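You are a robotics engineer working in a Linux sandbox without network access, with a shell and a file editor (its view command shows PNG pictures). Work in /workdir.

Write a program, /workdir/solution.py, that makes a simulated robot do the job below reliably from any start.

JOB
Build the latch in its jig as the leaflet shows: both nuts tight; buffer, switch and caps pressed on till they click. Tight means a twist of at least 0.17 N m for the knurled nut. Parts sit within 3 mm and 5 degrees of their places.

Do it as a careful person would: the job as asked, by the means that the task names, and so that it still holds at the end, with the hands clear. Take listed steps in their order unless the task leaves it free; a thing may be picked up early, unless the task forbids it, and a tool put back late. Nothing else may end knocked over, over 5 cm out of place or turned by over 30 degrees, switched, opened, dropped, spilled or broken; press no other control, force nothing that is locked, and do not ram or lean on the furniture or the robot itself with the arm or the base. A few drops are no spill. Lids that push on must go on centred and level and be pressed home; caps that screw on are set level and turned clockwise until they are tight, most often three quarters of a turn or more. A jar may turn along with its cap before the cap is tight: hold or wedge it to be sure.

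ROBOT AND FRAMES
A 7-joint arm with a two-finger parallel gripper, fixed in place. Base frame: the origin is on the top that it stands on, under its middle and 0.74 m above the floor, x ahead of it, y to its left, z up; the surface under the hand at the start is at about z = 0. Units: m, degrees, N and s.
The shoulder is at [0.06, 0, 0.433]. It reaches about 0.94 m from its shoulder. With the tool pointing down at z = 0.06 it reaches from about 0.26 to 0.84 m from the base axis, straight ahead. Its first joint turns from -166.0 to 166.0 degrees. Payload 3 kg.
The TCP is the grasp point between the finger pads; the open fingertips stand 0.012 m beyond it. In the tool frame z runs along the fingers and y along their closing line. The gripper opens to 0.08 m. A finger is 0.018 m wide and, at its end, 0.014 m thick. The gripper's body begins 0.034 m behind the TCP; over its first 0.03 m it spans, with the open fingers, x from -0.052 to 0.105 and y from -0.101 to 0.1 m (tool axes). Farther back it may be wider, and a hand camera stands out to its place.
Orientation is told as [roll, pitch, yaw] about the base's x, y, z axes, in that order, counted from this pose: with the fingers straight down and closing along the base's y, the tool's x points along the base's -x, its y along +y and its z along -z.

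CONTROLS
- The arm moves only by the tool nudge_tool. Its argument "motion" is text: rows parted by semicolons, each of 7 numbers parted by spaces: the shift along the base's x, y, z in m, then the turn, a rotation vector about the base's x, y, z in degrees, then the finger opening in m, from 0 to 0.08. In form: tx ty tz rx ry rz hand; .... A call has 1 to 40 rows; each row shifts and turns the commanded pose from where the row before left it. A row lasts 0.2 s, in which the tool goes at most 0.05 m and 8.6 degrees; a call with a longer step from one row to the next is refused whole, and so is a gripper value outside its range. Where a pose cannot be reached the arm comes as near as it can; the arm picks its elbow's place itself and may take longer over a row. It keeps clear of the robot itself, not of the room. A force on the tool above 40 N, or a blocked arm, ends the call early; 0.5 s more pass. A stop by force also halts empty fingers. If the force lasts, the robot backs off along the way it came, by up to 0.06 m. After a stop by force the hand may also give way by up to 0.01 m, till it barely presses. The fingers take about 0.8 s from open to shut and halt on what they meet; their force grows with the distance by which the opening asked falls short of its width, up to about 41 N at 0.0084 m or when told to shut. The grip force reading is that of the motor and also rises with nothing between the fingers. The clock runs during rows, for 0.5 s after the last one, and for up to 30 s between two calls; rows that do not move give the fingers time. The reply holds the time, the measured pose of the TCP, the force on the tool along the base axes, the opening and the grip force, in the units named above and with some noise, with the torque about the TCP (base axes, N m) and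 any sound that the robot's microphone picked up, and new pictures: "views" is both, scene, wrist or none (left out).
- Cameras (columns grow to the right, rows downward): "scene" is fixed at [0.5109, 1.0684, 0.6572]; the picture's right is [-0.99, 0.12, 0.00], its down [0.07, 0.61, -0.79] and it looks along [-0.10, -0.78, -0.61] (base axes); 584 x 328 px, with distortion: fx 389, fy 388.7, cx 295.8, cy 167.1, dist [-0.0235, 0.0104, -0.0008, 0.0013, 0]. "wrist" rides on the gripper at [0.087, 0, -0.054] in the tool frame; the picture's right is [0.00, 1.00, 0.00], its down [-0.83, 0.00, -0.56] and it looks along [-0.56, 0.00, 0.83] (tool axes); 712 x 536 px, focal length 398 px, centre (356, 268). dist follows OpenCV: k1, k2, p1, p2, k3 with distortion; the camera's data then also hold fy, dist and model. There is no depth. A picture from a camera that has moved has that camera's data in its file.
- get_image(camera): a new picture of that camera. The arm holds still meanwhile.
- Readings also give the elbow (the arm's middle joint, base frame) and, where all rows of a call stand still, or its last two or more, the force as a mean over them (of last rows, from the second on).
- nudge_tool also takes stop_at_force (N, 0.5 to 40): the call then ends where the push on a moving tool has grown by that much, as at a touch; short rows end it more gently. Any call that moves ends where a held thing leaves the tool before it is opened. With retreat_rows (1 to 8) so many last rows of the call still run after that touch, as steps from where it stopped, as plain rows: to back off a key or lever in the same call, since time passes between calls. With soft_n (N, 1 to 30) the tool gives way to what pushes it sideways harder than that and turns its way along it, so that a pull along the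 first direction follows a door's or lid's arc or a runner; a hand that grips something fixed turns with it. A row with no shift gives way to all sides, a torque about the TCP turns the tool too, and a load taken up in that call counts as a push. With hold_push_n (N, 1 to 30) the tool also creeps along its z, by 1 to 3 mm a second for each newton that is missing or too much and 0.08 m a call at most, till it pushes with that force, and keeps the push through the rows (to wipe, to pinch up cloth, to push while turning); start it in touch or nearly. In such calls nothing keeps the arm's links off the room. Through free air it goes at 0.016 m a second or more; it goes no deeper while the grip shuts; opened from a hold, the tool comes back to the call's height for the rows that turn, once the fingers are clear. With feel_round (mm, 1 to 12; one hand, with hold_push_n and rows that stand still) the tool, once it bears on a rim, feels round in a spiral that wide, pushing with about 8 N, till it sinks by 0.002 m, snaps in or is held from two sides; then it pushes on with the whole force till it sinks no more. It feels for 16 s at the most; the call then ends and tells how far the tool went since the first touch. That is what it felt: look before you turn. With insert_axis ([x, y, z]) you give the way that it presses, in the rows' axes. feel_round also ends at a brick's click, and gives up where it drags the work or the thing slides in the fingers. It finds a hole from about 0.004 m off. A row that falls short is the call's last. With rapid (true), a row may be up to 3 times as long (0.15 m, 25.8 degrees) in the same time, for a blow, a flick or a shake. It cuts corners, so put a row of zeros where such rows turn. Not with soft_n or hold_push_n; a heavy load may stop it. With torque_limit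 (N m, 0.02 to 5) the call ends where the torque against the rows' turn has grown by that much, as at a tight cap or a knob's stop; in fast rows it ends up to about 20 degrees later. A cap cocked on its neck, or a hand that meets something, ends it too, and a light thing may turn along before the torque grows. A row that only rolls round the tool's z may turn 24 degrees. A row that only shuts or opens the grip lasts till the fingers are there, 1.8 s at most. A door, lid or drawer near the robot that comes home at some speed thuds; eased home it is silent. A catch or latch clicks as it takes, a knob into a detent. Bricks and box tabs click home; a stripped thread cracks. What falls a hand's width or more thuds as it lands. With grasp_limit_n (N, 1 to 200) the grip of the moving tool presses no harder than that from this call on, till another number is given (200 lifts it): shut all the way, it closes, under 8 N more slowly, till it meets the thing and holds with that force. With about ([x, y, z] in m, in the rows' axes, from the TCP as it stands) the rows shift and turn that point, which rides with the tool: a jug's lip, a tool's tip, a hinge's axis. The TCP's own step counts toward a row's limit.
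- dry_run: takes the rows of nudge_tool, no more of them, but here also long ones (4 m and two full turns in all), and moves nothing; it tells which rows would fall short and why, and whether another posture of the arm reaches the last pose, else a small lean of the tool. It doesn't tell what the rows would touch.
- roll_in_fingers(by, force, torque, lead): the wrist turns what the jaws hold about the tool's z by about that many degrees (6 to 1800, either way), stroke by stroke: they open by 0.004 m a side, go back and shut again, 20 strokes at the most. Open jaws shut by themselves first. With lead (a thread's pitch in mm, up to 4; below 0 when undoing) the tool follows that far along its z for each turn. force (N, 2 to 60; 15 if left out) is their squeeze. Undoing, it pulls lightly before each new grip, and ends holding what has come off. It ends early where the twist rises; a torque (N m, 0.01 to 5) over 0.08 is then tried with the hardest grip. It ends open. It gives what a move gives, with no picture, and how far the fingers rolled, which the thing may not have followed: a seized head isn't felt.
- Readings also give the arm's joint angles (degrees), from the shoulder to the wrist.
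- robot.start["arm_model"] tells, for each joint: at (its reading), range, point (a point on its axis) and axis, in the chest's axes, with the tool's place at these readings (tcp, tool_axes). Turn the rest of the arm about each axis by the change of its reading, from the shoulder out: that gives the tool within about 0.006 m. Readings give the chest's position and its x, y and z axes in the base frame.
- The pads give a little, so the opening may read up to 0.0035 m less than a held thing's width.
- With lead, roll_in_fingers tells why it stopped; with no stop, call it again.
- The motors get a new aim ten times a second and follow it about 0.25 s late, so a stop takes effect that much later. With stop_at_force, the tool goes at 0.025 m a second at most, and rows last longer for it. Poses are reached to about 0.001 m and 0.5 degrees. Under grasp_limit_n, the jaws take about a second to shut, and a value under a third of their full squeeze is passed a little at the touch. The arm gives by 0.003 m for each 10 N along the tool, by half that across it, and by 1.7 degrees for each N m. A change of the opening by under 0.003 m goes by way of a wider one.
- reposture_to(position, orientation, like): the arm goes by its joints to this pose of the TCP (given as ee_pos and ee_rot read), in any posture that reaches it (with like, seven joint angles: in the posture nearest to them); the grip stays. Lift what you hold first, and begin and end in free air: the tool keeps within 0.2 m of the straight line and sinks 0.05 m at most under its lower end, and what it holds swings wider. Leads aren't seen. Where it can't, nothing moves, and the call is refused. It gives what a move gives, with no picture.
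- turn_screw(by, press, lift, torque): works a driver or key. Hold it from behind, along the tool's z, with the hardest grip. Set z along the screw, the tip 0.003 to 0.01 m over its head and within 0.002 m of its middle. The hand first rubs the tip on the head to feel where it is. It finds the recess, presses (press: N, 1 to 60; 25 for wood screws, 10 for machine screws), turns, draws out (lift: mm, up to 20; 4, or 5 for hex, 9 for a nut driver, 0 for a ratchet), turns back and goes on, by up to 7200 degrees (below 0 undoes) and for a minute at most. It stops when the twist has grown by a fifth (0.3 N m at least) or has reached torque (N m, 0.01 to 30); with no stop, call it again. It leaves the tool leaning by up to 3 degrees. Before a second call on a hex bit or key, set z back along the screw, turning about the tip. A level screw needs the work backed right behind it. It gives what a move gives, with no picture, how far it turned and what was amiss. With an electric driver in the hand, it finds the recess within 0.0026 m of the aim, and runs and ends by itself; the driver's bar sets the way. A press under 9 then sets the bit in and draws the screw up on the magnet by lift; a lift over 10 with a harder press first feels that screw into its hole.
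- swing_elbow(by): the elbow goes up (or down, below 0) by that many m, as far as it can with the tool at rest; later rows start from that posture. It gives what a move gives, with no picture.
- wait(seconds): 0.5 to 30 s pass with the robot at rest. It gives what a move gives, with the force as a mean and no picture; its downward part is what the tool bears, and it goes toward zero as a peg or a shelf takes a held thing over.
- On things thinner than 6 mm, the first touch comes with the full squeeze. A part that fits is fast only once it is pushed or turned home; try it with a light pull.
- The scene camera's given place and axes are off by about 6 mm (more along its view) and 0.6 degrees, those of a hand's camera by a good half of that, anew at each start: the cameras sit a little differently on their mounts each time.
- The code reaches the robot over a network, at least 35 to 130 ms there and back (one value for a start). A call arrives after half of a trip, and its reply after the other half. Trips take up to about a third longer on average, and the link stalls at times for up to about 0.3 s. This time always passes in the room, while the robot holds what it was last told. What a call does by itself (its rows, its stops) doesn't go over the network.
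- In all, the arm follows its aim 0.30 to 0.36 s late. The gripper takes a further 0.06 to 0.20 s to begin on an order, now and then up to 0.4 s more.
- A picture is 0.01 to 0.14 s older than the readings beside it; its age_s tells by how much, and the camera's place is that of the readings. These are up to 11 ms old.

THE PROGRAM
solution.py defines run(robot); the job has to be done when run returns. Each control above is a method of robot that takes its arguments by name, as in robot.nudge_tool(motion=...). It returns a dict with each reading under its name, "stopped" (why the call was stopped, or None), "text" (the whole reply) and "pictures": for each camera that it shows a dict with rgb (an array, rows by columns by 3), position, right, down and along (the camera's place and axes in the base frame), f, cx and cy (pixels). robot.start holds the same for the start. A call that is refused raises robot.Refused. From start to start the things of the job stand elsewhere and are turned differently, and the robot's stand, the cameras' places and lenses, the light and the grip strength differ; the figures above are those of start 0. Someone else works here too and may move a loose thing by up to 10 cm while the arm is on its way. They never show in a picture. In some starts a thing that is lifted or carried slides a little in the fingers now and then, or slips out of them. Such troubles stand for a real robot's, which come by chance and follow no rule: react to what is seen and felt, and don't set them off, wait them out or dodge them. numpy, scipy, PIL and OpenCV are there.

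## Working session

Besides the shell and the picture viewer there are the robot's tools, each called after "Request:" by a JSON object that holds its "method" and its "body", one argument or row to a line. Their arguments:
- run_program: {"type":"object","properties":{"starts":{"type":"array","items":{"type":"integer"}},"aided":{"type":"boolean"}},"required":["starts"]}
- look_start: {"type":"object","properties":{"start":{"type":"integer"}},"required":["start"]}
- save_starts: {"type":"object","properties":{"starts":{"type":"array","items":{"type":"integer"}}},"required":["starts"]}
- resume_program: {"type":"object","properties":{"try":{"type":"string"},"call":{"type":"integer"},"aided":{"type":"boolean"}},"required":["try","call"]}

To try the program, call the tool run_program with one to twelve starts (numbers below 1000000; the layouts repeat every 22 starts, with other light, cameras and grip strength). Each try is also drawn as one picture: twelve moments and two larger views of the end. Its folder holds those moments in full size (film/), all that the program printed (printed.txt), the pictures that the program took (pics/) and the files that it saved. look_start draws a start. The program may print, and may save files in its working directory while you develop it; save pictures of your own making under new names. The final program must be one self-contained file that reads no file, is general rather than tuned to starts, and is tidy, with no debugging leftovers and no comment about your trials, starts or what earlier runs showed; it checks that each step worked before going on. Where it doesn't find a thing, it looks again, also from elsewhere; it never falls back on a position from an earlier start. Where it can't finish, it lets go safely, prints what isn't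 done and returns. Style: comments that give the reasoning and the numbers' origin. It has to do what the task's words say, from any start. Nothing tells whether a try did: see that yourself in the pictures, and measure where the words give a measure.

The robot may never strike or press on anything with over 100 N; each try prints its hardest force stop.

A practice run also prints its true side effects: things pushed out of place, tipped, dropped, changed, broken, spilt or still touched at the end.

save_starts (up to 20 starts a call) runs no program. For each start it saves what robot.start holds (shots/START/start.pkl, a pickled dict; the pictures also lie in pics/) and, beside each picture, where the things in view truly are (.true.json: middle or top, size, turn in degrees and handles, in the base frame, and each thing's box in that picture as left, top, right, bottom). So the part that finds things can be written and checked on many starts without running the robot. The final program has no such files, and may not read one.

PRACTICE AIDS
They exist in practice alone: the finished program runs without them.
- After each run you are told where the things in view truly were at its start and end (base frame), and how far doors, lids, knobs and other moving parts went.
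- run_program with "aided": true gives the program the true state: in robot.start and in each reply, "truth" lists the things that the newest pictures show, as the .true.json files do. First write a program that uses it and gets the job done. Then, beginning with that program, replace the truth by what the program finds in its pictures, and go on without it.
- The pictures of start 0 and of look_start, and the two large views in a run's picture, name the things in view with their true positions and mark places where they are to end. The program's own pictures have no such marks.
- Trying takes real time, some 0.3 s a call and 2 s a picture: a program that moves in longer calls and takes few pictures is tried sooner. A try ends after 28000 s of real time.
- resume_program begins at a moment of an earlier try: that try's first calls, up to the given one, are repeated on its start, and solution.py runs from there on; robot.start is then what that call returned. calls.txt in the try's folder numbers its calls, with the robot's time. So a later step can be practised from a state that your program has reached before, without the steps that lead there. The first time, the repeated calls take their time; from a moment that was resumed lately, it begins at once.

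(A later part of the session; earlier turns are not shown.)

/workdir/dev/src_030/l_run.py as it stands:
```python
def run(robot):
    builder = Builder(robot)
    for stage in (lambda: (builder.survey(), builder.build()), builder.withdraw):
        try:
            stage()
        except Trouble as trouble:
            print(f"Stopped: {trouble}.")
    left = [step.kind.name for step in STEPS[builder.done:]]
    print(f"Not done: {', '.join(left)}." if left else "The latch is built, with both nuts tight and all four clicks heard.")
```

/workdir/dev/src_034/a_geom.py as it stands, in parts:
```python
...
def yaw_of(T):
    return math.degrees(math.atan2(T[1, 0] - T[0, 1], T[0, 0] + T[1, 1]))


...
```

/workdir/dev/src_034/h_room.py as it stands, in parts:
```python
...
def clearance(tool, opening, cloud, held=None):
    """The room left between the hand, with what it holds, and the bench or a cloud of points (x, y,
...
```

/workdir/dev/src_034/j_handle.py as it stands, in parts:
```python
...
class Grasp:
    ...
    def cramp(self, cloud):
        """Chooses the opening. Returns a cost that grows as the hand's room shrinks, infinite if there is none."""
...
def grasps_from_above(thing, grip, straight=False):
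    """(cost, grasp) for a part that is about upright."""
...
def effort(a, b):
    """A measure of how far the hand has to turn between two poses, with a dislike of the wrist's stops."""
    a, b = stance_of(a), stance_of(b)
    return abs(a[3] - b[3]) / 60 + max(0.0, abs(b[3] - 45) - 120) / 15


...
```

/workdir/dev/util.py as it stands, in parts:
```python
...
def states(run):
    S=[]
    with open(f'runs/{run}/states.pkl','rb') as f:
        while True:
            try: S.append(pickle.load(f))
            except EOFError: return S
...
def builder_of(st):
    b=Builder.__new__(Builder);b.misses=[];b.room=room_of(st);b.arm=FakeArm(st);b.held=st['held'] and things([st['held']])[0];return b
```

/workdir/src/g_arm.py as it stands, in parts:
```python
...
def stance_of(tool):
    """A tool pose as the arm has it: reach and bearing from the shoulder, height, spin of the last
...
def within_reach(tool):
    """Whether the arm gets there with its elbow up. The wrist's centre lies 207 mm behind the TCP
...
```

View /workdir/pics/u2.png

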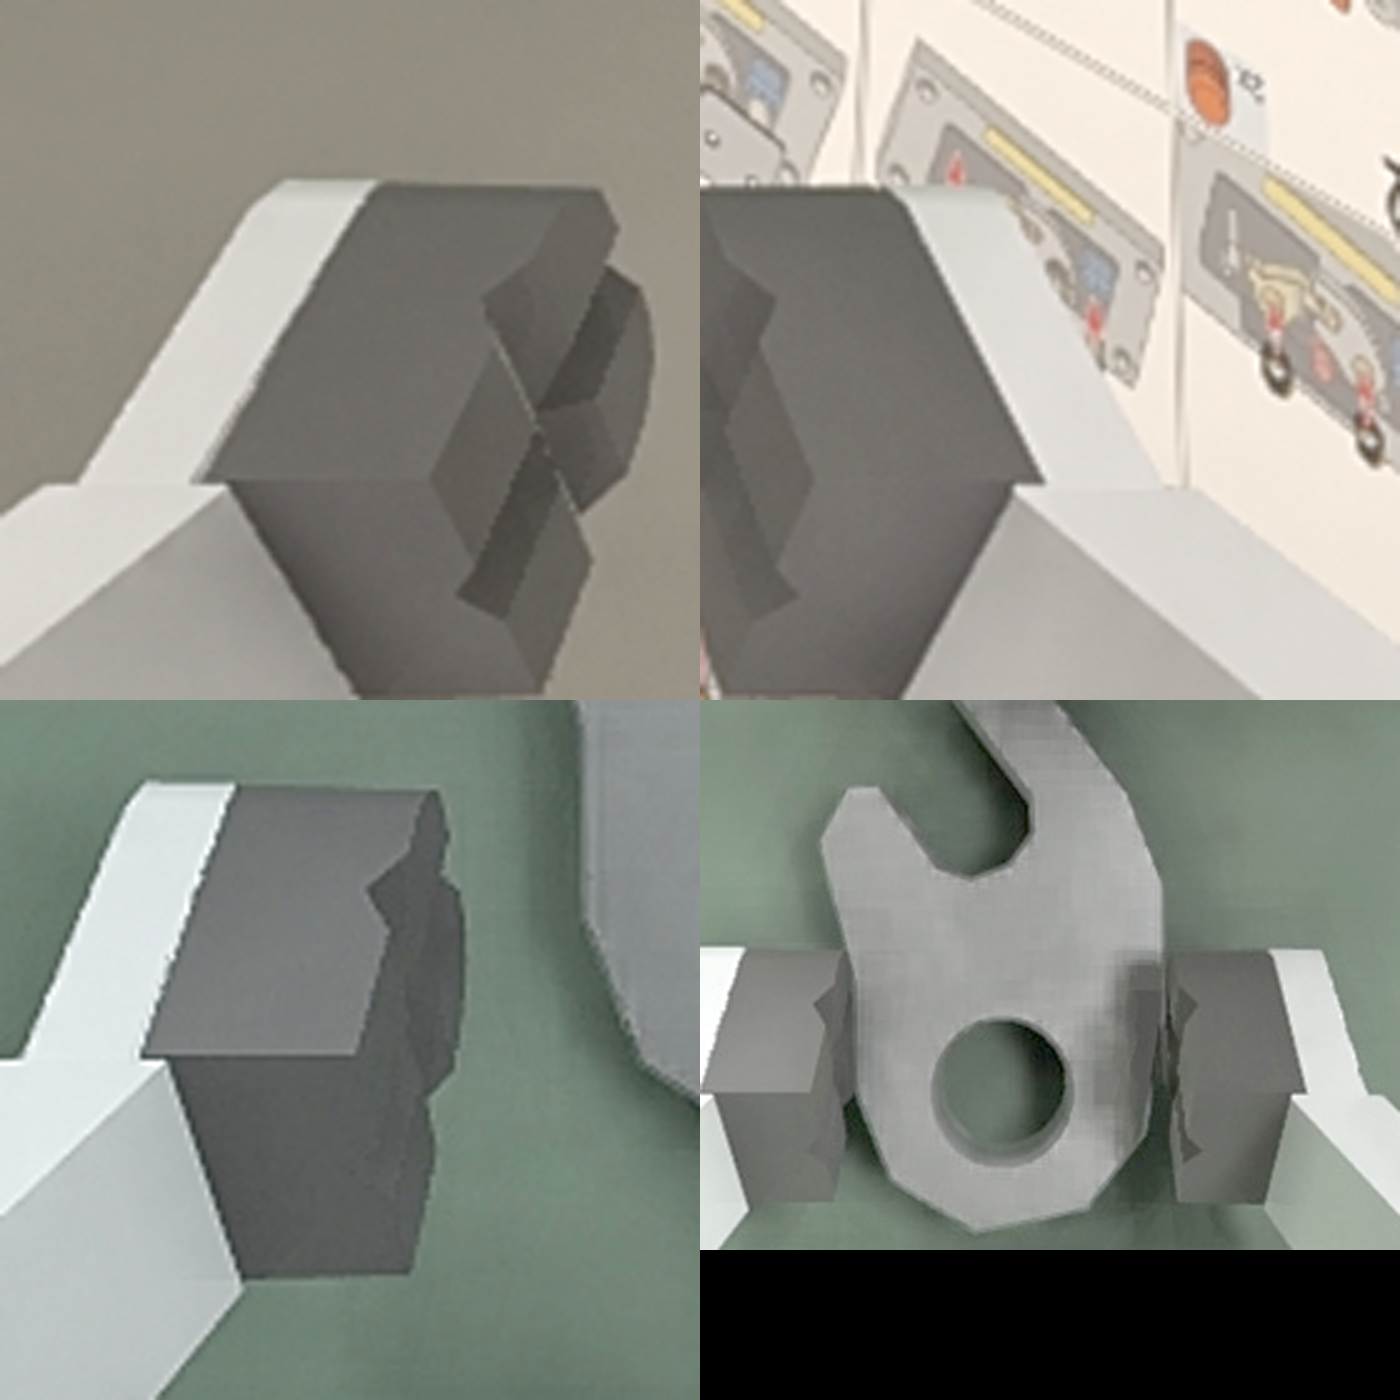

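```bash
cd /workdir && cp dev/solution_048.py solution.py; cat src/h_room.py; cat dev/load.py; grep -H "forked claw" runs/031_start47/log.txt | cut -c1-200 | head
```

```text
# ---------------------------------------------------------------------------------------------
# What is where, and how to get past it
# ---------------------------------------------------------------------------------------------

# The robot stands on a plate that overhangs the bench (measured with the wrist camera).
STAND = np.array([(-200.0, -131.0, 69.0), (147.0, 216.0, 102.0)])
TRUNK = np.array([(*p, z) for p in arc(*SHOULDER[:2], 94, 0, 355, 60) for z in range(100, 440, 12)])
# The part of the bench that is searched, in the jig's frame: about what the arm can reach of it.
FIELD = np.array([(-470.0, -330.0), (530.0, 290.0)])
LIFT = 30.0         # takes a part over the others on the bench


def patch(corner, side_a, side_b, step):
    """Points all over a parallelogram."""
    a, b = (np.linspace(0, 1, int(np.linalg.norm(side) / step) + 2)[:, None] * side for side in (side_a, side_b))
    return (corner + a[:, None] + b).reshape(-1, 3)


def keep_off(points, margin):
    return np.c_[points, np.full(len(points), margin)]


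def clearance(tool, opening, cloud, held=None):
    """The room left between the hand, with what it holds, and the bench or a cloud of points (x, y,
    z, margin to keep from it); below 0 they are too near. Capped at 20 mm."""
    bodies = [(tool, finger_boxes(opening)), (tool, BODY)]
    if held is not None:
        bodies.append((tool @ held.at, np.array([(held.kind.shape.low, held.kind.shape.high)])))
    room = 20.0
    for at, boxes in bodies:
        corners = apply(at, corners_of(boxes))
        # Only the pads, and what they hold, may come near the bench.
        room = min(room, (corners[..., 2].min(1) - np.where((np.arange(len(boxes)) < 2) & (boxes is not BODY), 1, 4)).min())
        near = cloud
        for axis in (2, 0, 1):
            reach = near[:, 3] + max(room, 0)
            near = near[(near[:, axis] + reach > corners[..., axis].min()) & (near[:, axis] - reach < corners[..., axis].max())]
        local = apply(inv(at), near[:, :3])
        beyond = np.maximum(boxes[:, :1] - local, local - boxes[:, 1:])
        gaps = np.linalg.norm(np.maximum(beyond, 0), axis=2) + np.minimum(beyond.max(2), 0)
        room = (gaps - near[:, 3]).min(initial=room)
    return room


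class Room:
    def __init__(self):
        self.jig = self.leaflet = None
        self.loose, self.fitted, self.backdrop = [], [], []
        low, (x, y, z) = STAND[0], np.diag(STAND[1] - STAND[0])
        self.fixed = [keep_off(np.vstack([patch(low + z, x, y, 9), patch(low + x, y, z, 7), patch(low, x, z, 7),
                                          patch(low + y, x, z, 7)]), 4), keep_off(TRUNK, 10)]

    def leaflet_corners(self):
        lean = math.radians(LEAFLET_LEAN)
        section = [(0, 0), (LEAFLET_HEIGHT * math.sin(lean), LEAFLET_HEIGHT * math.cos(lean)), (LEAFLET_DEPTH, 0)]
        return apply(self.leaflet, [(x * LEAFLET_WIDTH / 2, y, z) for x in (-1, 1) for y, z in section])

    def place_leaflet(self, at):
        """The leaflet, and the wall that may rise right behind its prop."""
        self.leaflet = at
        foot, top, back, other_foot = self.leaflet_corners()[:4]
        width = other_foot - foot
        card = np.vstack([patch(foot, width, top - foot, 10), patch(back, width, top - back, 20)])
        wall = patch(apply(self.jig, (-800, apply(inv(self.jig), back)[1], 0)), self.jig[:3, 0] * 1600, (0, 0, 700), 25)
        self.backdrop = [keep_off(card, 10), keep_off(wall, 10)]

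    def add(self, thing, keep):
        """Adds a loose thing in place of whatever had been seen there, but for the things to keep."""
        self.loose = [other for other in self.loose if not other.overlaps(thing)
                      or any(kept.kind is other.kind and kept.overlaps(other) for kept in keep)] + [thing]

    def latch(self, but=None):
        """The shapes and poses of the jig and of what has been put together in it."""
        return [(thing.kind.shape, thing.at) for thing in self.fitted if thing is not but] + [(JIG, self.jig), (BOLTS, self.jig)]

    def over_jig(self, place, margin=0.0):
        return (np.abs(apply(inv(self.jig), place)[..., :2]) < JIG.high[:2] + margin).all(-1)

    def clear_height(self):
        """The level at which a part's foot passes over the latch as it stands."""
        return 12 + max(apply(at, shape.high)[2] for shape, at in self.latch())

    def lift_for(self, thing):
        """How far to lift a part: clear of the latch's pins, or over its neighbours but not into the stand."""
        low, high = thing.corners.min(0), thing.corners.max(0)
        if self.over_jig(thing.corners).any():
            return self.clear_height() - low[2]
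        roofed = (low[:2] < STAND[1, :2] + 5).all() and (high[:2] > STAND[0, :2] - 5).all()
        return min(LIFT, STAND[0, 2] - 6 - high[2]) if roofed else LIFT

    def cloud(self, close_to=None, but=None):
        """Everything to keep off. The latch and the thing about to be gripped are known precisely,
        the other loose things less so."""
        parts = self.fixed + self.backdrop
        if self.jig is not None:
            parts.append(keep_off(apply(self.jig, np.vstack([JIG.skin, BOLTS.skin])), 0.3))
        for thing in self.fitted + self.loose:
            if thing is not but:
                margin = 0.3 if thing is close_to or thing in self.fitted else 2.0
                parts.append(keep_off(apply(thing.at, thing.kind.shape.skin), margin))
        return np.vstack(parts)

    def routes(self, start, goal, opening, held=None):
        """Free ways between two poses, the shortest first: straight, by a greater height, and, next
        to the robot's stand, outward from it before going up."""
        cloud = self.cloud()
        ends = [(end[:3, 3], clearance(end, opening, cloud, held)) for end in (start, goal)]

        def free(tool):
            # Near its ends the way may be as narrow as they are.
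            needed = min([6] + [room - 0.5 + 0.05 * max(np.linalg.norm(tool[:3, 3] - place) - 50, 0) for place, room in ends])
            return clearance(tool, opening, cloud, held) >= needed

        a, b = stance_of(start), stance_of(goal)
        for out in (0, 260, 330):
            if out and min(a[0], b[0]) >= out:
                continue
            for height in (0, 90, 120, 170, 230, 320):
                if 0 < height <= min(a[2], b[2]):
                    continue
                outside = [np.r_[max(s[0], out), s[1:]] for s in (a, b)]
                raised = [np.r_[s[:2], max(s[2], height), s[3:]] for s in outside]
                corners = [tool_at(s) for s in (a, outside[0], raised[0], raised[1], outside[1], b)]
                legs = [pair for pair in zip(corners, corners[1:]) if not np.allclose(*pair, atol=1e-3)]
                if all(free(tool) for leg in legs for tool in line(*leg, 14, 6)):
                    # A still row at each corner keeps the lagging arm from cutting it.
                    yield [tool for leg in legs for tool in line(*leg) + [leg[1]]][:-1] or [goal]

    def hide_surroundings(self, view):
        """Blinds a view to all that is neither bench nor jig, and to the label's lettering."""
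        view.mask(corners_of(STAND))
        view.mask(TRUNK[::7])
        view.mask(apply(self.jig, [(x, y, DECK) for x, y in rectangle(*LABEL)]))
        if self.leaflet is not None:
            view.mask(self.leaflet_corners())
        rows, columns = np.mgrid[:view.size[1]:4, :view.size[0]:4]
        spots = apply(inv(self.jig), view.on_level(np.dstack([columns, rows]), 10))[..., :2]
        beyond = ((spots < FIELD[0]) | (spots > FIELD[1])).any(2)
        view.blind |= cv2.resize(beyond.astype(np.uint8), tuple(view.size), interpolation=cv2.INTER_NEAREST)

    def hide_from(self, view):
        """Blinds a view to all that is not open bench."""
        self.hide_surroundings(view)
        view.mask(apply(self.jig, corners_of(np.array([JIG.low - (2, 2, 0), (*JIG.high[:2] + 2, DECK + 2)]))))
        for shape, at in self.latch() + [(thing.kind.shape, thing.at) for thing in self.loose if not thing.stands]:
            view.mask(apply(at, shape.hull))
import glob,pickle,json,time,sys
def log(*a): pass
def log_call(*a): pass
def checkpoint(*a): pass
for _f in sorted(glob.glob('/workdir/src/*.py')): exec(compile(open(_f).read(),_f,'exec'))
np.set_printoptions(precision=2,suppress=True,linewidth=170,legacy="1.25")
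BYNAME={k.name:k for k in KINDS}
def truepose(t):
    k=BYNAME[t['name']];m=k.shape.middle
    return pose(t['centre'][0]*1000,t['centre'][1]*1000,0,t['yaw'])@pose(-m[0],-m[1],0)
def truth(i):
    d={}
    for c in ('scene','wrist'):
        for t in json.load(open(f'/workdir/shots/{i%22}/pics/000_{c}.true.json'))['things']:
            if t['name'] in BYNAME: d[(t['name'],tuple(t['centre']))]=t
    return list(d.values())grep: runs/031_start47/log.txt: No such file or directory
```

```bash
cd /workdir && cat > /tmp/a.py <<'E'
exec(open('/workdir/dev/util.py').read())
S=states('048_start1015')
st=[s for n,t,s in S if n==128][-1]
b=builder_of(st)
thing=[t for t in b.room.loose if t.kind is FORK][0]
print(thing.at[:3,3],yaw_of(thing.at),thing.middle)
cloud=b.room.cloud(close_to=thing)
nearby = cloud[np.linalg.norm(cloud[:, :3] - thing.middle, axis=1) < 330]
for rank,grip in enumerate(FORK.grips+FORK.spare_grips):
    for cost,g in grasps_from_above(thing,grip):
        if within_reach(g.tool):
            c=g.cramp(nearby)
            room=clearance(g.tool,grip.width+4,nearby)
            if room>-6: print(rank,grip.width,round(cost,1),round(c,1),round(room,1),round(effort(b.arm.tool,g.tool),1),stance_of(g.tool).round())
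E
OMP_NUM_THREADS=1 python3 /tmp/a.py
```

```text
[148.17 252.63  -0.  ] -65.00850627401603 [146.52 238.41   4.4 ]
0 58.8 4.6 inf -4.8 3.6 [252.  70.  17. -84.  46.   5.]
0 58.8 7.1 inf -5.8 3.6 [252.  70.  19. -84.  46.   5.]
0 58.8 5.2 inf -1.4 3.5 [252.  69.  16. -83.  52.   6.]
0 58.8 7.7 inf -0.4 3.5 [252.  69.  19. -83.  52.   6.]
1 33.6 3.8 inf -5.3 1.1 [247.  70.  17.  27. -17.  34.]
1 33.6 4.6 inf -3.3 1.1 [249.  70.  17.  27. -21.  41.]
1 33.6 7.1 inf -0.8 1.1 [249.  70.  19.  27. -21.  41.]
1 33.6 5.2 inf -1.4 1.1 [251.  70.  16.  27. -23.  46.]
1 33.6 7.7 -5.6 1.1 1.1 [251.  70.  19.  27. -23.  46.]
2 31.9 2.8 inf -2.2 3.1 [258.  71.  17. 188.  -4.  28.]
2 31.9 3.8 inf -5.6 1.4 [258.  71.  17.   8.  -6.  38.]
2 31.9 4.6 inf 0.1 1.5 [260.  71.  17.   8.  -7.  46.]
2 31.9 7.1 -7.0 0.7 1.5 [260.  71.  19.   8.  -7.  46.]
2 31.9 5.2 inf -1.4 1.5 [261.  71.  16.   8.  -7.  51.]
2 31.9 7.7 -5.6 0.9 1.5 [261.  71.  19.   8.  -7.  51.]
3 48.4 3.8 inf -2.3 2.4 [258.  69.  17. -51.  29.  24.]
3 48.4 4.6 -5.5 1.0 2.4 [260.  69.  17. -50.  35.  29.]
3 48.4 7.1 -7.0 1.7 2.4 [260.  69.  19. -50.  35.  29.]
3 48.4 5.2 inf -1.4 2.4 [261.  69.  16. -50.  40.  33.]
3 48.4 7.7 -5.6 1.1 2.4 [261.  69.  19. -50.  40.  33.]
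3 48.4 2.2 inf -3.1 0.6 [258.  70.  16. 129.  17.  14.]
3 48.4 2.8 inf -3.0 0.6 [258.  70.  17. 129.  22.  18.]
4 44.6 2.8 inf -4.4 1.0 [257.  70.  17. 153.  13.  25.]
4 44.6 3.8 inf -5.4 2.0 [258.  70.  17. -27.  17.  34.]
4 44.6 4.6 inf -0.0 2.0 [260.  70.  17. -27.  21.  41.]
4 44.6 7.1 -6.1 1.4 2.0 [260.  70.  19. -27.  21.  41.]
4 44.6 5.2 inf -1.4 2.0 [261.  69.  16. -26.  23.  47.]
4 44.6 7.7 -5.6 1.1 2.0 [261.  69.  19. -26.  23.  47.]
5 44.8 5.2 inf -5.8 0.7 [259.  71.  16.  54. -42.  31.]
```

```bash
cd /workdir && cat src/i_look.py; cat dev/rec.py dev/main_mech.py
```

```text
# ---------------------------------------------------------------------------------------------
# Getting to know the bench
# ---------------------------------------------------------------------------------------------

OVERHEAD = 300.0        # with the TCP this high the fingers pass over the leaflet


class Scout:
    """Moves the hand about the room and keeps what it sees there up to date."""

    def __init__(self, robot):
        self.robot, self.arm, self.room = robot, Arm(robot), Room()
        self.held = None            # the thing in the fingers, with its pose in the tool frame
        self.bench_colour = None

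    def travel(self, goal, opening=None, look=True, then=()):
        """Goes to a pose through free air, if there is a way and the arm can go on from there
        through the poses `then`. Returns whether it did."""
        arm = self.arm
        if not self.held:
            arm.raise_elbow()
        span = arm.width if self.held else max(arm.width, opening or 0)
        for path in itertools.islice(self.room.routes(arm.aim, goal, span, self.held), 3):
            if arm.can_follow(path + list(then)):
                stopped = arm.follow(path + [goal] * (0 if look else 2), opening, look)
                if not stopped and np.linalg.norm((arm.tool - goal)[:3, 3]) > 2.5:
                    stopped = arm.follow(line(arm.aim, goal) + [goal], look=look)
                if stopped:
                    raise Trouble(f"the arm was stopped on its way: {stopped}")
                return True
        return False

    def get_up(self):
        """Lifts the open hand. If it starts far round to the left, the forearm may be hooked behind the
        tall post on the stand; it comes free by pointing straight up, leaning back as far as need be."""
        arm = self.arm
        arm.follow(line(arm.aim, shifted(arm.aim, z=max(0, OVERHEAD - arm.aim[2, 3]))), WIDEST)
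        _, bearing, _, spin, *_ = stance_of(arm.aim)
        if bearing > 90 and not arm.can_follow(line(arm.aim, tool_at((450, 70, OVERHEAD, spin, 0, 0)))):
            for place in ((20, -20, 1330), (-150, -100, 1280), (-300, -100, 1200), (-450, -150, 1100)):
                if arm.reposture(pose(*place, 30)) and arm.unwind(tool_at((380, 60, 450, 0, 0, 0))):
                    break

    def straighten(self):
        """Moves past the shoulder can leave the first and third joints turned against each other, and
        moves with the hand in line with the forearm can leave the wrist turned over; either way a joint
        is then near its stop. That is undone high over the jig, where the hand has room to swing."""
        arm = self.arm
        _, _, upper_arm, _, forearm, *_ = arm.reply["joint angles"]
        if abs(upper_arm) > 70 or abs(forearm) > 110:
            place = (420, stance_of(self.room.jig @ DOWN)[1], OVERHEAD + 50)
            # A wrist that is turned over only gets up there with the fingers pointing outward.
            for inward, spin in itertools.product((0, -30, -55), (stance_of(arm.tool)[3], 0)):
                if self.travel(tool_at((*place, spin, 0, inward)), look=False):
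                    arm.unwind(tool_at((*place, 0, 0, 0)))
                    break

    def look(self):
        view = self.arm.view()
        self.bench_colour = view.sort_colours(self.bench_colour)
        return view

    def note(self, view):
        """Brings the list of loose things up to date from a view."""
        room = self.room
        room.hide_from(view)
        if self.held:
            view.mask(apply(view.tool, self.held.corners))
        taken = [thing.kind for thing in room.fitted + [self.held] if thing]
        for thing in list(room.loose):
            bare, in_sight = share_of(view, thing, view.colours["bench"])
            if bare > 0.6 and in_sight > 0.6:
                room.loose.remove(thing)
        for thing in find_things(view, [kind for kind in KINDS if taken.count(kind) < kind.count]):
            rivals = [other for other in room.loose if thing.overlaps(other)]
            if all(other.stands and (thing.trust > 0.9 * other.trust or
                                     thing.certain and other.kind is thing.kind and not thing.matches(other))
                   for other in rivals):
                room.loose = [other for other in room.loose if other not in rivals] + [thing]
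        return view

    def known(self, kind):
        return [thing for thing in self.room.loose if thing.kind is kind and thing.certain]

    def survey(self):
        """Gets to know the jig, the leaflet and all the parts."""
        self.get_up()
        self.find_jig()
        self.straighten()
        views = self.calibrate(self.find_leaflet())
        for view in itertools.chain(views, self.sweep(views)):
            self.note(view)
            if all(len(self.known(kind)) >= kind.count for kind in KINDS):
                break

    def facing(self, spot, distance, yaw, pitch=0.0):
        """The tool pose that has this spot in the middle of the wrist picture."""
        tool = pose(yaw=yaw) @ screw(turn=(0, pitch, 0)) @ DOWN
        return shifted(tool, *(spot - apply(tool @ self.arm.given_mount, (0, 0, distance))))

    def find_jig(self):
        """First with the scene camera; if the label does not show there, from above with the wrist camera."""
        picture = self.robot.start["pictures"]["scene"]
        for bearing in (None, 30, -15, 75, -60):
            views = []
            if bearing is not None and self.travel(tool_at((340, bearing, OVERHEAD + 60, 0, 0, 0))):
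                views.append(self.look())
                picture = self.robot.get_image(camera="scene")["pictures"]["scene"]
            views.append(View(picture, camera_pose(picture)))
            views[-1].sort_colours()
            for view in views:
                self.room.jig = find_jig(view)
                if self.room.jig is not None:
                    return
        raise Trouble("the jig was not found")

    def find_leaflet(self):
        """Looks from above the jig towards its back, which also gives a better place for the jig."""
        room = self.room
        for x, y, turn in ((0, 20, 90), (60, -40, 100), (-60, -40, 80), (0, -120, 60), (0, -120, 120), (0, -60, -90)):
            tool = room.jig @ pose(x, y, OVERHEAD, turn) @ DOWN
            if within_reach(tool) and self.travel(tool):
                view = self.look()
                jig = find_jig(view)
                room.jig = room.jig if jig is None else jig
                leaflet = find_leaflet(view, room.jig)
                if leaflet is not None and jig is not None:
                    room.place_leaflet(leaflet)
                    return view
        raise Trouble("the leaflet and the jig were not found from above")

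    def calibrate(self, high_view):
        """The camera is not quite where the robot says. Pictures of the jig from all sides and at
        several tilts give both the camera's true place on the hand and the jig's place."""
        room, views = self.room, [high_view]
        bearing = stance_of(room.jig @ DOWN)[1]
        stances = [(-70, -75, 0, 190), (10, -50, 0, 135), (70, -20, 25, 175), (-70, 30, -12, 180), (70, 75, 0, 160),
                   (-70, 120, 22, 170), (-10, 145, 0, 135), (70, 170, 0, 200)]
        if stance_of(self.arm.tool)[3] > 45:
            stances.reverse()
        for x, spin, pitch, distance in stances:
            for tilt in (pitch, 0):
                tool = self.facing(apply(room.jig, (x, -10, DECK)), distance, bearing + spin, tilt)
                if within_reach(tool) and clearance(tool, WIDEST, room.cloud()) > 10 and self.travel(tool):
                    views.append(self.look())
                    break
        fit = Fit(views, JIG, room.jig, (10, 10, 0, 0, 0, 5), reaches=(40, 40, 30, 30, 20, 20, 14, 9, 6, 4, 3, 2, 2),
                  mount_slack=(5, 5, 8, 0.6, 0.6, 0.6))
        if len(views) < 5 or fit.support < 0.5:
            raise Trouble("the camera could not be calibrated on the jig")
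        room.jig, self.arm.mount_error = fit.at, self.arm.mount_error @ fit.mount
        leaflet = find_leaflet(high_view, room.jig)
        if leaflet is not None:
            room.place_leaflet(leaflet)
        return views

    def sights(self, tool, spots):
        """Which of these spots the wrist camera shows, from this pose, well enough to tell the parts
        apart: at a pixel a millimetre or more, not too aslant and clear of the picture's edge."""
        camera = tool @ self.arm.given_mount
        eye, local = camera[:3, 3], apply(inv(camera), spots)
        seen = (local[:, 2] < 390) & (np.abs(local[:, :2]) < local[:, 2:] * (0.80, 0.58)).all(1)
        seen &= unit(eye - spots)[:, 2] > 0.6
        card = np.array([[(-LEAFLET_WIDTH / 2, 30, 0), (LEAFLET_WIDTH / 2, LEAFLET_DEPTH, LEAFLET_HEIGHT)]])
        for at, boxes in ((tool, finger_boxes(WIDEST - 16) + [[-5], [5]]), (np.eye(4), STAND[None] + [[-4], [4]]),
                          (self.room.leaflet, card), (self.room.jig, np.array([(JIG.low, JIG.high + (0, 0, 10))]))):
            seen[seen] = ~behind_boxes(apply(inv(at), spots[seen]), apply(inv(at), eye), boxes)
        return seen

    def look_round(self, spot):
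        """Close views of a spot from three sides. Next to the robot's stand they all come from outside it."""
        bearing, cloud, views = stance_of(pose(*spot) @ DOWN)[1], self.room.cloud(), {}
        for side in (-65, 45, 155)[::1 if stance_of(self.arm.tool)[3] < 45 else -1] + (120, 190):
            for aside, distance, pitch in itertools.product((0, 25, -25, 45, -45), (190, 240, 290), (12, 30, -5, -17)):
                tool = self.facing(spot, distance, bearing + side + aside, pitch)
                if (len(views) < 3 and all(abs(side + aside - other) > 30 for other in views)
                        and within_reach(tool) and clearance(tool, WIDEST, cloud) > 10
                        and (self.room.over_jig(spot, 15) or self.sights(tool, spot[None])[0]) and self.travel(tool, WIDEST)):
                    views[side + aside] = self.look()
                    break
        return list(views.values())

    def sweep(self, covered=(), near=None):
        """Yields views until the whole field has been seen, each from the pose that shows most of
        what is left; with `near`, the bench round that place comes first."""
        room = self.room
        spots = apply(room.jig, patch(np.r_[FIELD[0], 10], *np.diag(np.r_[FIELD[1] - FIELD[0], 0])[:2], 30))
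        spots = spots[np.linalg.norm(spots[:, :2] - SHOULDER[:2], axis=1) < 870]
        worth = np.ones(len(spots)) if near is None else 1 + 20 * (np.linalg.norm(spots - near, axis=1) < 130)
        for view in covered:
            worth = worth * ~self.sights(view.tool, spots)
        tools = [tool_at((reach, bearing, 200, spin, 0, 0)) @ screw(turn=(0, pitch, 0))
                 for reach in (280, 400, 520, 640) for bearing in range(-50, 101, 15)
                 for spin in range(-90, 181, 45) for pitch in (0, 25)]
        tools = [tool for tool in tools if within_reach(tool)]
        seen = np.array([self.sights(tool, spots) for tool in tools])
        stances, cloud = np.array([stance_of(tool) for tool in tools]), room.cloud()
        while (seen @ worth).max() >= 2:
            effort = np.abs(stances - stance_of(self.arm.tool)) @ (0.2, 2, 0, 1, 1, 1)
            i = np.argmax(seen @ worth / (400 + effort))
            if clearance(tools[i], WIDEST, cloud) > 15 and self.travel(tools[i], WIDEST):
                worth = worth * ~seen[i]
                yield self.look()
            seen[i] = False


# ---- development only ----
import pickle, time, traceback, zlib, base64, os
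np.set_printoptions(precision=2, suppress=True, linewidth=170, legacy='1.25')
class TimeUp(Exception): pass
class Rec:
    CAP = 4200
    def __init__(s, robot):
        s._r = robot; s.start = robot.start; s.Refused = robot.Refused; s.n = 0; s.t0 = time.time()
        s._f = open('rec.pkl', 'wb'); s._dump(('start', {}, robot.start))
    def _dump(s, x):
        name, kw, r = x
        if isinstance(r, dict) and r.get('pictures'):
            r = dict(r); P = {}
            for c, p in r['pictures'].items():
                f = f'im{s.n:04d}{c[0]}.jpg'; cv2.imwrite(f, np.ascontiguousarray(p['rgb'][..., ::-1]), [cv2.IMWRITE_JPEG_QUALITY, 98, cv2.IMWRITE_JPEG_SAMPLING_FACTOR, cv2.IMWRITE_JPEG_SAMPLING_FACTOR_444]); P[c] = {**p, 'rgb': f}
            r['pictures'] = P
        pickle.dump((name, kw, r), s._f); s._f.flush()
    def __getattr__(s, name):
        f = getattr(s._r, name)
        def g(**kw):
            s.n += 1
            if time.time() - s.t0 > s.CAP: log('TIME UP'); raise TimeUp()
            try: r = f(**kw)
            except s.Refused as e:
                s._dump((name, kw, 'REFUSED ' + str(e))); log('refused', name, e); raise
            s._dump((name, kw, r)); return r
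        return g
_LOG = None; REC = None
def log(*a):
    global _LOG
    if _LOG is None: _LOG = open('log.txt', 'w')
    print(f'[{REC.n if REC else 0}]', *a, file=_LOG, flush=True)
def state_of(s):
    T=lambda t:(KINDS.index(t.kind),t.at,t.score,t.detail)
    g=s.grasp
    return dict(jig=s.room.jig,leaflet=s.room.leaflet,loose=[T(t) for t in s.room.loose],fitted=[T(t) for t in s.room.fitted],held=s.held and T(s.held),
        gm=s.arm.given_mount,me=s.arm.mount_error,aim=s.arm.aim,opening=s.arm.opening,bench=s.bench_colour,grasp=g and (dict(vars(g.grip)),g.tool,g.opening,g.direct),doubt=s.doubt,done=s.done)
def checkpoint(s,tag,**extra):
    with open('states.pkl','ab') as f: pickle.dump((REC.n,tag,{**state_of(s),**extra}),f)
    log('checkpoint',tag)
def restore(cls,robot,d):
    robot.start=dict(robot.start); robot.start['pictures']=robot._r.get_image(camera='wrist')['pictures'] if not (robot.start.get('pictures') or {}).get('wrist') else robot.start['pictures']
    s=cls(robot);T=lambda t:Thing(KINDS[t[0]],*t[1:])
    s.room.jig=d['jig'];s.room.place_leaflet(d['leaflet']);s.room.loose=[T(t) for t in d['loose']];s.room.fitted=[T(t) for t in d['fitted']];s.held=d['held'] and T(d['held'])
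    s.arm.given_mount=d['gm'];s.arm.mount_error=d['me'];s.arm.opening=d['opening'];s.arm.aim=d.get('aim',s.arm.aim);s.bench_colour=d['bench'];s.doubt=d.get('doubt');s.done=len(s.room.fitted)
    if d.get('grasp'):
        g=Grip(0,0,0,0,0);vars(g).update(d['grasp'][0]);s.grasp=Grasp(g,d['grasp'][1]);s.grasp.opening,s.grasp.direct=d['grasp'][2:]
    return s
STATE=None
def log_call(arm,control,heard):
    if heard: log('  ',heard)
    st=arm.reply['stopped']
    if st and 'force on the tool changed' not in st: log('   stopped:',st[:150])
def begin(robot):
    global REC
    REC = robot = Rec(robot)
    if STATE: return restore(Builder,robot,STATE)
    s=Builder(robot); s.survey(); m=s.arm.mount_error
    log('jig',s.room.jig[:3,3],yaw_of(s.room.jig),m[:3,3],turn_between(np.eye(4),m))
    log([(t.kind.name,t.middle[:2].round().tolist(),round(float(t.score),2)) for t in s.room.loose])
    checkpoint(s,'survey')
    return s
def run(robot):
    try: s=begin(robot)
    except Trouble as e: log('GAVE UP survey',e); print('gave up',e); return
    try: s.build()
    except Trouble as e: log('GAVE UP',e); print('gave up',e)
    except TimeUp: return
    except Exception: log('CRASH',traceback.format_exc()); print('CRASH'); return
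    else: log('DONE',s.arm.reply['time'])
    s.withdraw()
```

```bash
cd /workdir && cat src/k_build.py src/l_run.py
```

```text
# ---------------------------------------------------------------------------------------------
# Building the latch
# ---------------------------------------------------------------------------------------------

# Twists in N m. The job asks for 0.17, and the mean of three readings is good to about 0.012. With
# the weakest grip the pads slip on the knurl a little over TIGHT_ENOUGH.
TIGHT, TIGHT_ENOUGH = 0.27, 0.195
THREAD = 6.0        # a nut that is only set on its stud rests this far above its seat (by touch)


class Step:
    def __init__(self, kind, place, level, pin_top, press=False):
        self.kind, self.place, self.press = kind, place, press
        self.level = level                  # of the part's foot, over the jig's deck
        self.entry = pin_top - level        # how far above its seat it meets what it goes onto
        self.wording = f"{'press on' if press else 'screw down' if kind is NUT else 'put in'} the {kind.name}"


# The leaflet's steps. The levels add up the parts below: plate 3, flange 2, claw 9, sleeve 20, cover 3, lever 3.
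STEPS = [Step(BACK, (0, 0), 0, 9),
         Step(SWITCH, np.mean(SWITCH_PINS, 0), 3, 11, press=True), Step(BUFFER, BUFFER_PIN, 3, 11, press=True),
         Step(BUSH, PIVOTS[0], 3, 34.3), Step(BUSH, PIVOTS[1], 3, 37.3),
         Step(FORK, PIVOTS[0], 5, 22.5), Step(CATCH, PIVOTS[1], 5, 22.5),
         *[Step(SPRING, p, 14, 22.5) for p in PIVOTS], *[Step(SLEEVE, p, 3, 37.3) for p in STUDS],
         Step(COVER, (0, 0), 23, 37.3), *[Step(NUT, p, 26 + THREAD, 37.3) for p in STUDS],
         Step(RELEASE, PIVOTS[1], 26, 37.3),
         Step(CAP, PIVOTS[0], 26, 34.3, press=True), Step(CAP, PIVOTS[1], 29, 37.3, press=True)]


class Builder(Handler):
    def __init__(self, robot):
        super().__init__(robot)
        self.done = 0               # how many of the steps
        self.unfastened = []        # names of parts that seem to have come off their catches for good

    def goal_of(self, step):
        """Where a part is to be let go."""
        fitted = self.room.fitted
        plate = fitted[0].at if fitted else shifted(self.room.jig, z=DECK)
        goal = plate @ pose(*step.place, step.level)
        if step.kind is RELEASE:
            pawl = next(thing for thing in fitted if thing.kind is CATCH)
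            goal = pose(*goal[:3, 3], yaw_of(pawl.at))
        return goal

    def track_plate(self, view):
        """The back plate has 0.8 mm of play on its dowels and shifts as parts are pushed on."""
        if self.room.fitted:
            plate = self.room.fitted[0]
            screens = self.room.latch(but=plate) + [(self.held.kind.shape, view.tool @ self.held.at)]
            fit = Fit([view], BACK.shape, plate.at, (0.5, 0.5, 0, 0, 0, 0.5), reaches=(4, 3, 2, 2), screens=screens)
            log('  plate', (inv(self.room.jig) @ fit.at)[:2, 3], round(yaw_of(inv(self.room.jig) @ fit.at), 2), round(fit.support, 2), fit.count)
            if fit.support > 0.5 and fit.count > 60:
                move = fit.at @ inv(plate.at)
                for thing in self.room.fitted:
                    thing.at = move @ thing.at

    def height_over(self, goal):
        return (self.arm.tool @ self.held.at - goal)[2, 3]

    def seat(self, step):
        """Lowers the held part onto its pins. Returns its goal, as last measured."""
        arm, grip, goal = self.arm, self.grasp.grip, self.goal_of(step)
        clear = self.room.clear_height() - goal[2, 3]
        for _, tool, early in self.deliveries(step.kind, self.held.at, grip, goal, self.room.cloud(), arm.tool)[:8]:
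            if self.travel(shifted(tool, z=clear), then=[tool]):
                break
        else:
            raise Trouble(f"the {step.kind.name} cannot be brought to its place")
        turned, view = inv(goal) @ tool @ self.held.at, self.check_grip()
        if view is None:
            raise Trouble(f"the {step.kind.name} does not sit in the fingers as it should")
        self.track_plate(view)
        goal = self.goal_of(step)
        tool = goal @ turned @ inv(self.held.at)
        log('over', stance_of(tool), 'early', early, 'room', round(clearance(shifted(tool, z=early), grip.width, self.room.cloud()), 1), arm.reply['joint angles'])
        arm.clicked = False
        arm.lower(shifted(tool, z=step.entry + 4), 3, TOUCH)
        arm.lower(shifted(tool, z=early or -3), 1, TOUCH)
        log('seat', 'err', (arm.tool - tool)[:3, 3], turn_between(tool, arm.tool), arm.reply['force'], 'height', round(self.height_over(goal), 1))
        checkpoint(self, 'seat ' + step.kind.name)
        allowed = 4 if step.press else early + 1.5
        if self.height_over(goal) > allowed:
            self.check_grip(self.room.latch())
        if self.height_over(goal) > allowed:
            if not arm.follow([arm.aim] * 3, hold_push_n=15 if step.press else 8, feel_round=3, insert_axis=[0, 0, -1]):
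                arm.give_way()          # it felt round till its time was up, and the aim is still out on the spiral
            height = self.height_over(goal)
            log('felt', 'err (tool axes)', (inv(tool) @ arm.tool)[:3, 3], 'height', round(height, 1))
            if height > allowed + 2.5:
                self.doubt = goal[:3, 3]        # its twin may be there already
                raise Trouble(f"the {step.kind.name} did not go on")
            if early > max(height, 0):
                arm.rise(early - height, 2)     # back to where the fingers have room to open
                log('back up', round(self.height_over(goal), 1), arm.reply['force'])
            if step.kind.period and not step.press:
                # The hand is left to one side, and each millimetre of that turns the pawl by 3 degrees.
                arm.follow([shifted(tool, z=max(height, early))] * 3, stop_at_force=2 * TOUCH)
                log('centred', (inv(tool) @ arm.tool)[:3, 3], arm.reply['force'])
        return goal

    def press(self):
        """Pushes ever harder until there is a click. Returns whether there was one."""
        arm = self.arm
        for force in (8, 12, 16, 22, 28):
            if arm.clicked:
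                break
            arm.follow([arm.aim] * 6, hold_push_n=force)
            log('press', force, arm.tool[2, 3], arm.reply['force'], arm.clicked)
        # The arm gives by 0.3 mm a newton; it would jump forward by that much when the fingers open.
        # A light push is kept, as even half a millimetre of lift can pull the part off its catch.
        arm.rise(0.3 * arm.reply["force"][2] - 1)
        return arm.clicked

    def press_again(self, thing):
        """Presses on a fitted part with the shut fingertips. Returns whether it clicked."""
        arm, cloud = self.arm, self.room.cloud(but=thing)
        tools = [thing.at @ pose(x, y, thing.kind.shape.high[2] + FINGERTIP, yaw) @ DOWN
                 for x, y in itertools.product((0, -3, 3), repeat=2) for yaw in range(0, 360, 15)]
        tool = max(filter(within_reach, tools), key=lambda tool: clearance(tool, 0, cloud), default=None)
        arm.clicked = False
        if tool is not None and clearance(tool, 0, cloud) > -0.5 and self.travel(shifted(tool, z=LIFT), 0, look=False):
            arm.lower(shifted(tool, z=-3), 1, TOUCH)
            self.press()
            arm.rise(LIFT)
        log('pressed again', thing.kind.name, arm.clicked)
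        return arm.clicked

    def mend(self, _):
        """A pop means that a part has come off its catch; most likely the one nearest to the hand."""
        if self.arm.popped is not None:
            pressed = [thing for thing, step in zip(self.room.fitted, STEPS) if step.press]
            pressed.sort(key=lambda thing: np.linalg.norm(thing.middle - self.arm.popped))
            if pressed and not any(self.press_again(thing) for thing in pressed):
                self.unfastened.append(pressed[0].kind.name)
            self.arm.popped = None

    def put_in(self, step):
        """Puts the held part in its place. Returns it as it is then seen there, or None if it is not."""
        kind, latch = step.kind, self.room.latch
        goal = self.seat(step)
        if step.press and not self.press():
            raise Trouble(f"the {kind.name} did not click")
        at = self.arm.tool @ self.held.at
        self.let_go(self.arm.width + 4, self.room.clear_height() - goal[2, 3] + 15, look=True)
        # The camera looks aslant, so a part that has stuck on its way down shows as one that is off its pin.
        view = self.look()
        at = Fit([view], kind.shape, pose(*at[:2, 3], goal[2, 3], yaw_of(at)), (1, 1, 0, 0, 0, 3 if kind.period else 0),
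                 reaches=(4, 3, 2, 2), screens=latch()).at
        thing = Thing(kind, at, likeness([view, view], kind, at, latch()))
        log('placed', kind.name, (inv(goal) @ at)[:2, 3], round(yaw_of(inv(goal) @ at), 2), 'like', round(thing.score, 2), self.arm.reply['time'])
        if step.press or thing.score > BARELY_LIKE and thing.sits_at(goal):
            return thing
        self.doubt = thing.middle
        return None

    def fit(self, step):
        """Gets a part into its place, by way of as many handlings as it takes to stand it up and to get at it."""
        for _ in range(12):
            goal = self.goal_of(step)
            thing = self.locate(step.kind, goal)
            if thing.sits_at(goal) and not step.press:
                self.room.loose.remove(thing)
            else:
                thing = self.fetch(thing, goal) and self.put_in(step)
            if thing:
                self.room.fitted.append(thing)
                checkpoint(self, step.kind.name)
                return
        raise Hopeless(f"the {step.kind.name} could not be put in its place")

    def free_spins(self, tool, opening):
        """The longest range through which the hand can turn at this pose."""
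        place, cloud = stance_of(tool)[:3], self.room.cloud()
        tools = {spin: tool_at(np.r_[place, spin, 0, 0]) for spin in range(-90, 181, 10)}
        runs = itertools.groupby(tools, lambda spin: within_reach(tools[spin]) and clearance(tools[spin], opening, cloud) > 0)
        spins = max((list(run) for free, run in runs if free), key=len, default=[])
        if len(spins) < 6:
            raise Trouble("there is no room to turn the nut")
        return spins[0], spins[-1]

    def nut_height(self, goal, expected):
        """How far above its seat the nut between the open fingers stands."""
        view, heights = self.look(), np.arange(-2, THREAD + 3, 0.1)
        scores = view.edge_scores(NUT.shape, shifted(goal, z=expected), np.array([shifted(goal, z=z) for z in heights]))
        return heights[np.argmax(scores - 0.005 * np.abs(heights - expected))]

    def tighten(self, room):
        """Turns on in small steps with the full grip, by at most `room` degrees. Returns the greatest
        twist, which comes and goes every 30 degrees once the pads ride over the knurl."""
        arm, twists, greatest = self.arm, [0.0, 0.0], 0.0
        arm.set_fingers(0)
        for _ in range(int(min(room, 90) / 2)):
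            arm.roll(2)
            twists.append(arm.twist)
            greatest = max(greatest, np.mean(twists[-3:]))
            if greatest > TIGHT:
                break
        log('   twists', round(greatest, 3), arm.reply['grasp_force'], [int(round(100 * t)) for t in twists[2:]])
        return greatest

    def screw_down(self, step):
        """Runs the nut down in strokes with a light grip, whose pads slip before the thread can come
        to harm, measures its height after each, and tightens it once it has met the cover."""
        arm, grip, nut, goal = self.arm, NUT.grips[0], self.room.fitted[-1], shifted(self.goal_of(step), z=-THREAD)
        loose, light = grip.width + 4, grip.width - 4         # 4 mm short of the width is about half the full grip
        home, height = goal @ tool_on(grip, 0), (nut.at - goal)[2, 3]
        low, high = self.free_spins(home, loose)
        if not self.travel(tool_at(np.r_[stance_of(shifted(home, z=25))[:3], high, 0, 0]), loose, look=False):
            raise Trouble("the nut cannot be reached")
        resists = False
        for _ in range(25):
            arm.lower(tool_at(np.r_[stance_of(shifted(home, z=height))[:3], stance_of(arm.aim)[3], 0, 0]), 3, TOUCH)
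            arm.roll(stance_of(arm.aim)[3] - high, look=True)
            height = self.nut_height(goal, height)
            nut.at = shifted(goal, z=max(height, 0))
            log('stroke', 'height', round(height, 2), 'off', (arm.tool - home)[:3, 3], arm.reply['time'], arm.reply['joint angles'])
            checkpoint(self, 'stroke')
            arm.follow(line(arm.aim, shifted(arm.aim, z=home[2, 3] + max(height, 0) - arm.tool[2, 3]), 5))
            if resists and height < 0.8:
                if self.tighten(high - low) > TIGHT_ENOUGH:
                    self.let_go(loose, 25)
                    return
            else:
                arm.set_fingers(light)
                # The hand presses lightly until the thread has surely caught.
                arm.rise(-0.8 if height > THREAD - 1 else -0.3)
                resists = bool(arm.roll(stance_of(arm.aim)[3] - low, 22 if height > 1.6 else 8, torque_limit=0.08)) or height < 0.1
                log('  turned', resists, round(stance_of(arm.tool)[3]), arm.reply['force'], arm.reply['wrist_torque'], round(arm.width, 1), arm.reply['grasp_force'])
            arm.set_fingers(loose)
        raise Trouble("the nut did not get tight")

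    def recover(self, goal=None):
        """Gets the hand clear and empty after something has gone wrong."""
        arm, room = self.arm, self.room
        arm.set_fingers(arm.opening)        # gives them time to shut, if they have lost the part
        if self.held and arm.width < 0.5 * self.grasp.grip.width:
            self.held, self.doubt = None, arm.tool[:3, 3]
        if not self.held:
            arm.set_fingers(max(arm.opening, arm.width + 4))
        if room.jig is not None and room.over_jig(arm.tool[:3, 3]):
            arm.rise(max(0.0, room.clear_height() + 25 - arm.tool[2, 3]), 4)
        if self.held:
            self.set_aside(goal)

    def insist(self, action, step, attempts):
        for attempt in range(attempts):
            try:
                if attempt:
                    self.recover(self.goal_of(step))
                return action(step)
            except SETBACKS as setback:
                log('TROUBLE', setback, self.arm.tool[:3, 3], self.arm.width, '' if isinstance(setback, Trouble) else 'CRASH ' + traceback.format_exc())
                checkpoint(self, 'trouble')
                if attempt == attempts - 1 or isinstance(setback, Hopeless):
                    raise

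    def build(self):
        for step in STEPS[self.done:]:
            self.insist(self.fit, step, 8)
            if step.kind is NUT:
                self.insist(self.screw_down, step, 3)
            self.insist(self.mend, step, 2)
            self.done += 1

    def withdraw(self):
        """Leaves the hand empty and well above the work."""
        arm = self.arm
        try:
            self.recover()
        except Trouble:
            # With no better place for it, a part is set down on whatever is under it.
            if self.held:
                arm.lower(shifted(arm.aim, z=-apply(arm.tool, self.held.corners)[:, 2].min()), 1, TOUCH)
                self.let_go(arm.width + 4, LIFT)
        if arm.tool[2, 3] < 150:
            self.travel(shifted(arm.aim, z=150 - arm.aim[2, 3]), look=False)
# ---------------------------------------------------------------------------------------------
# The job
# ---------------------------------------------------------------------------------------------

def run(robot):
    builder = Builder(robot)
    try:
        builder.survey()
        builder.build()
    except SETBACKS as setback:
        print(f"Stopped: {setback}.")
    try:
        builder.withdraw()
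    except SETBACKS as setback:
        print(f"The hand could not be taken clear: {setback}.")
    undone = [step.wording for step in STEPS[builder.done:]] + [f"press the {name} home again" for name in builder.unfastened]
    print(f"Not done: {'; '.join(undone)}." if undone else "The latch is built: both nuts are tight and all four clicks were heard.")
```

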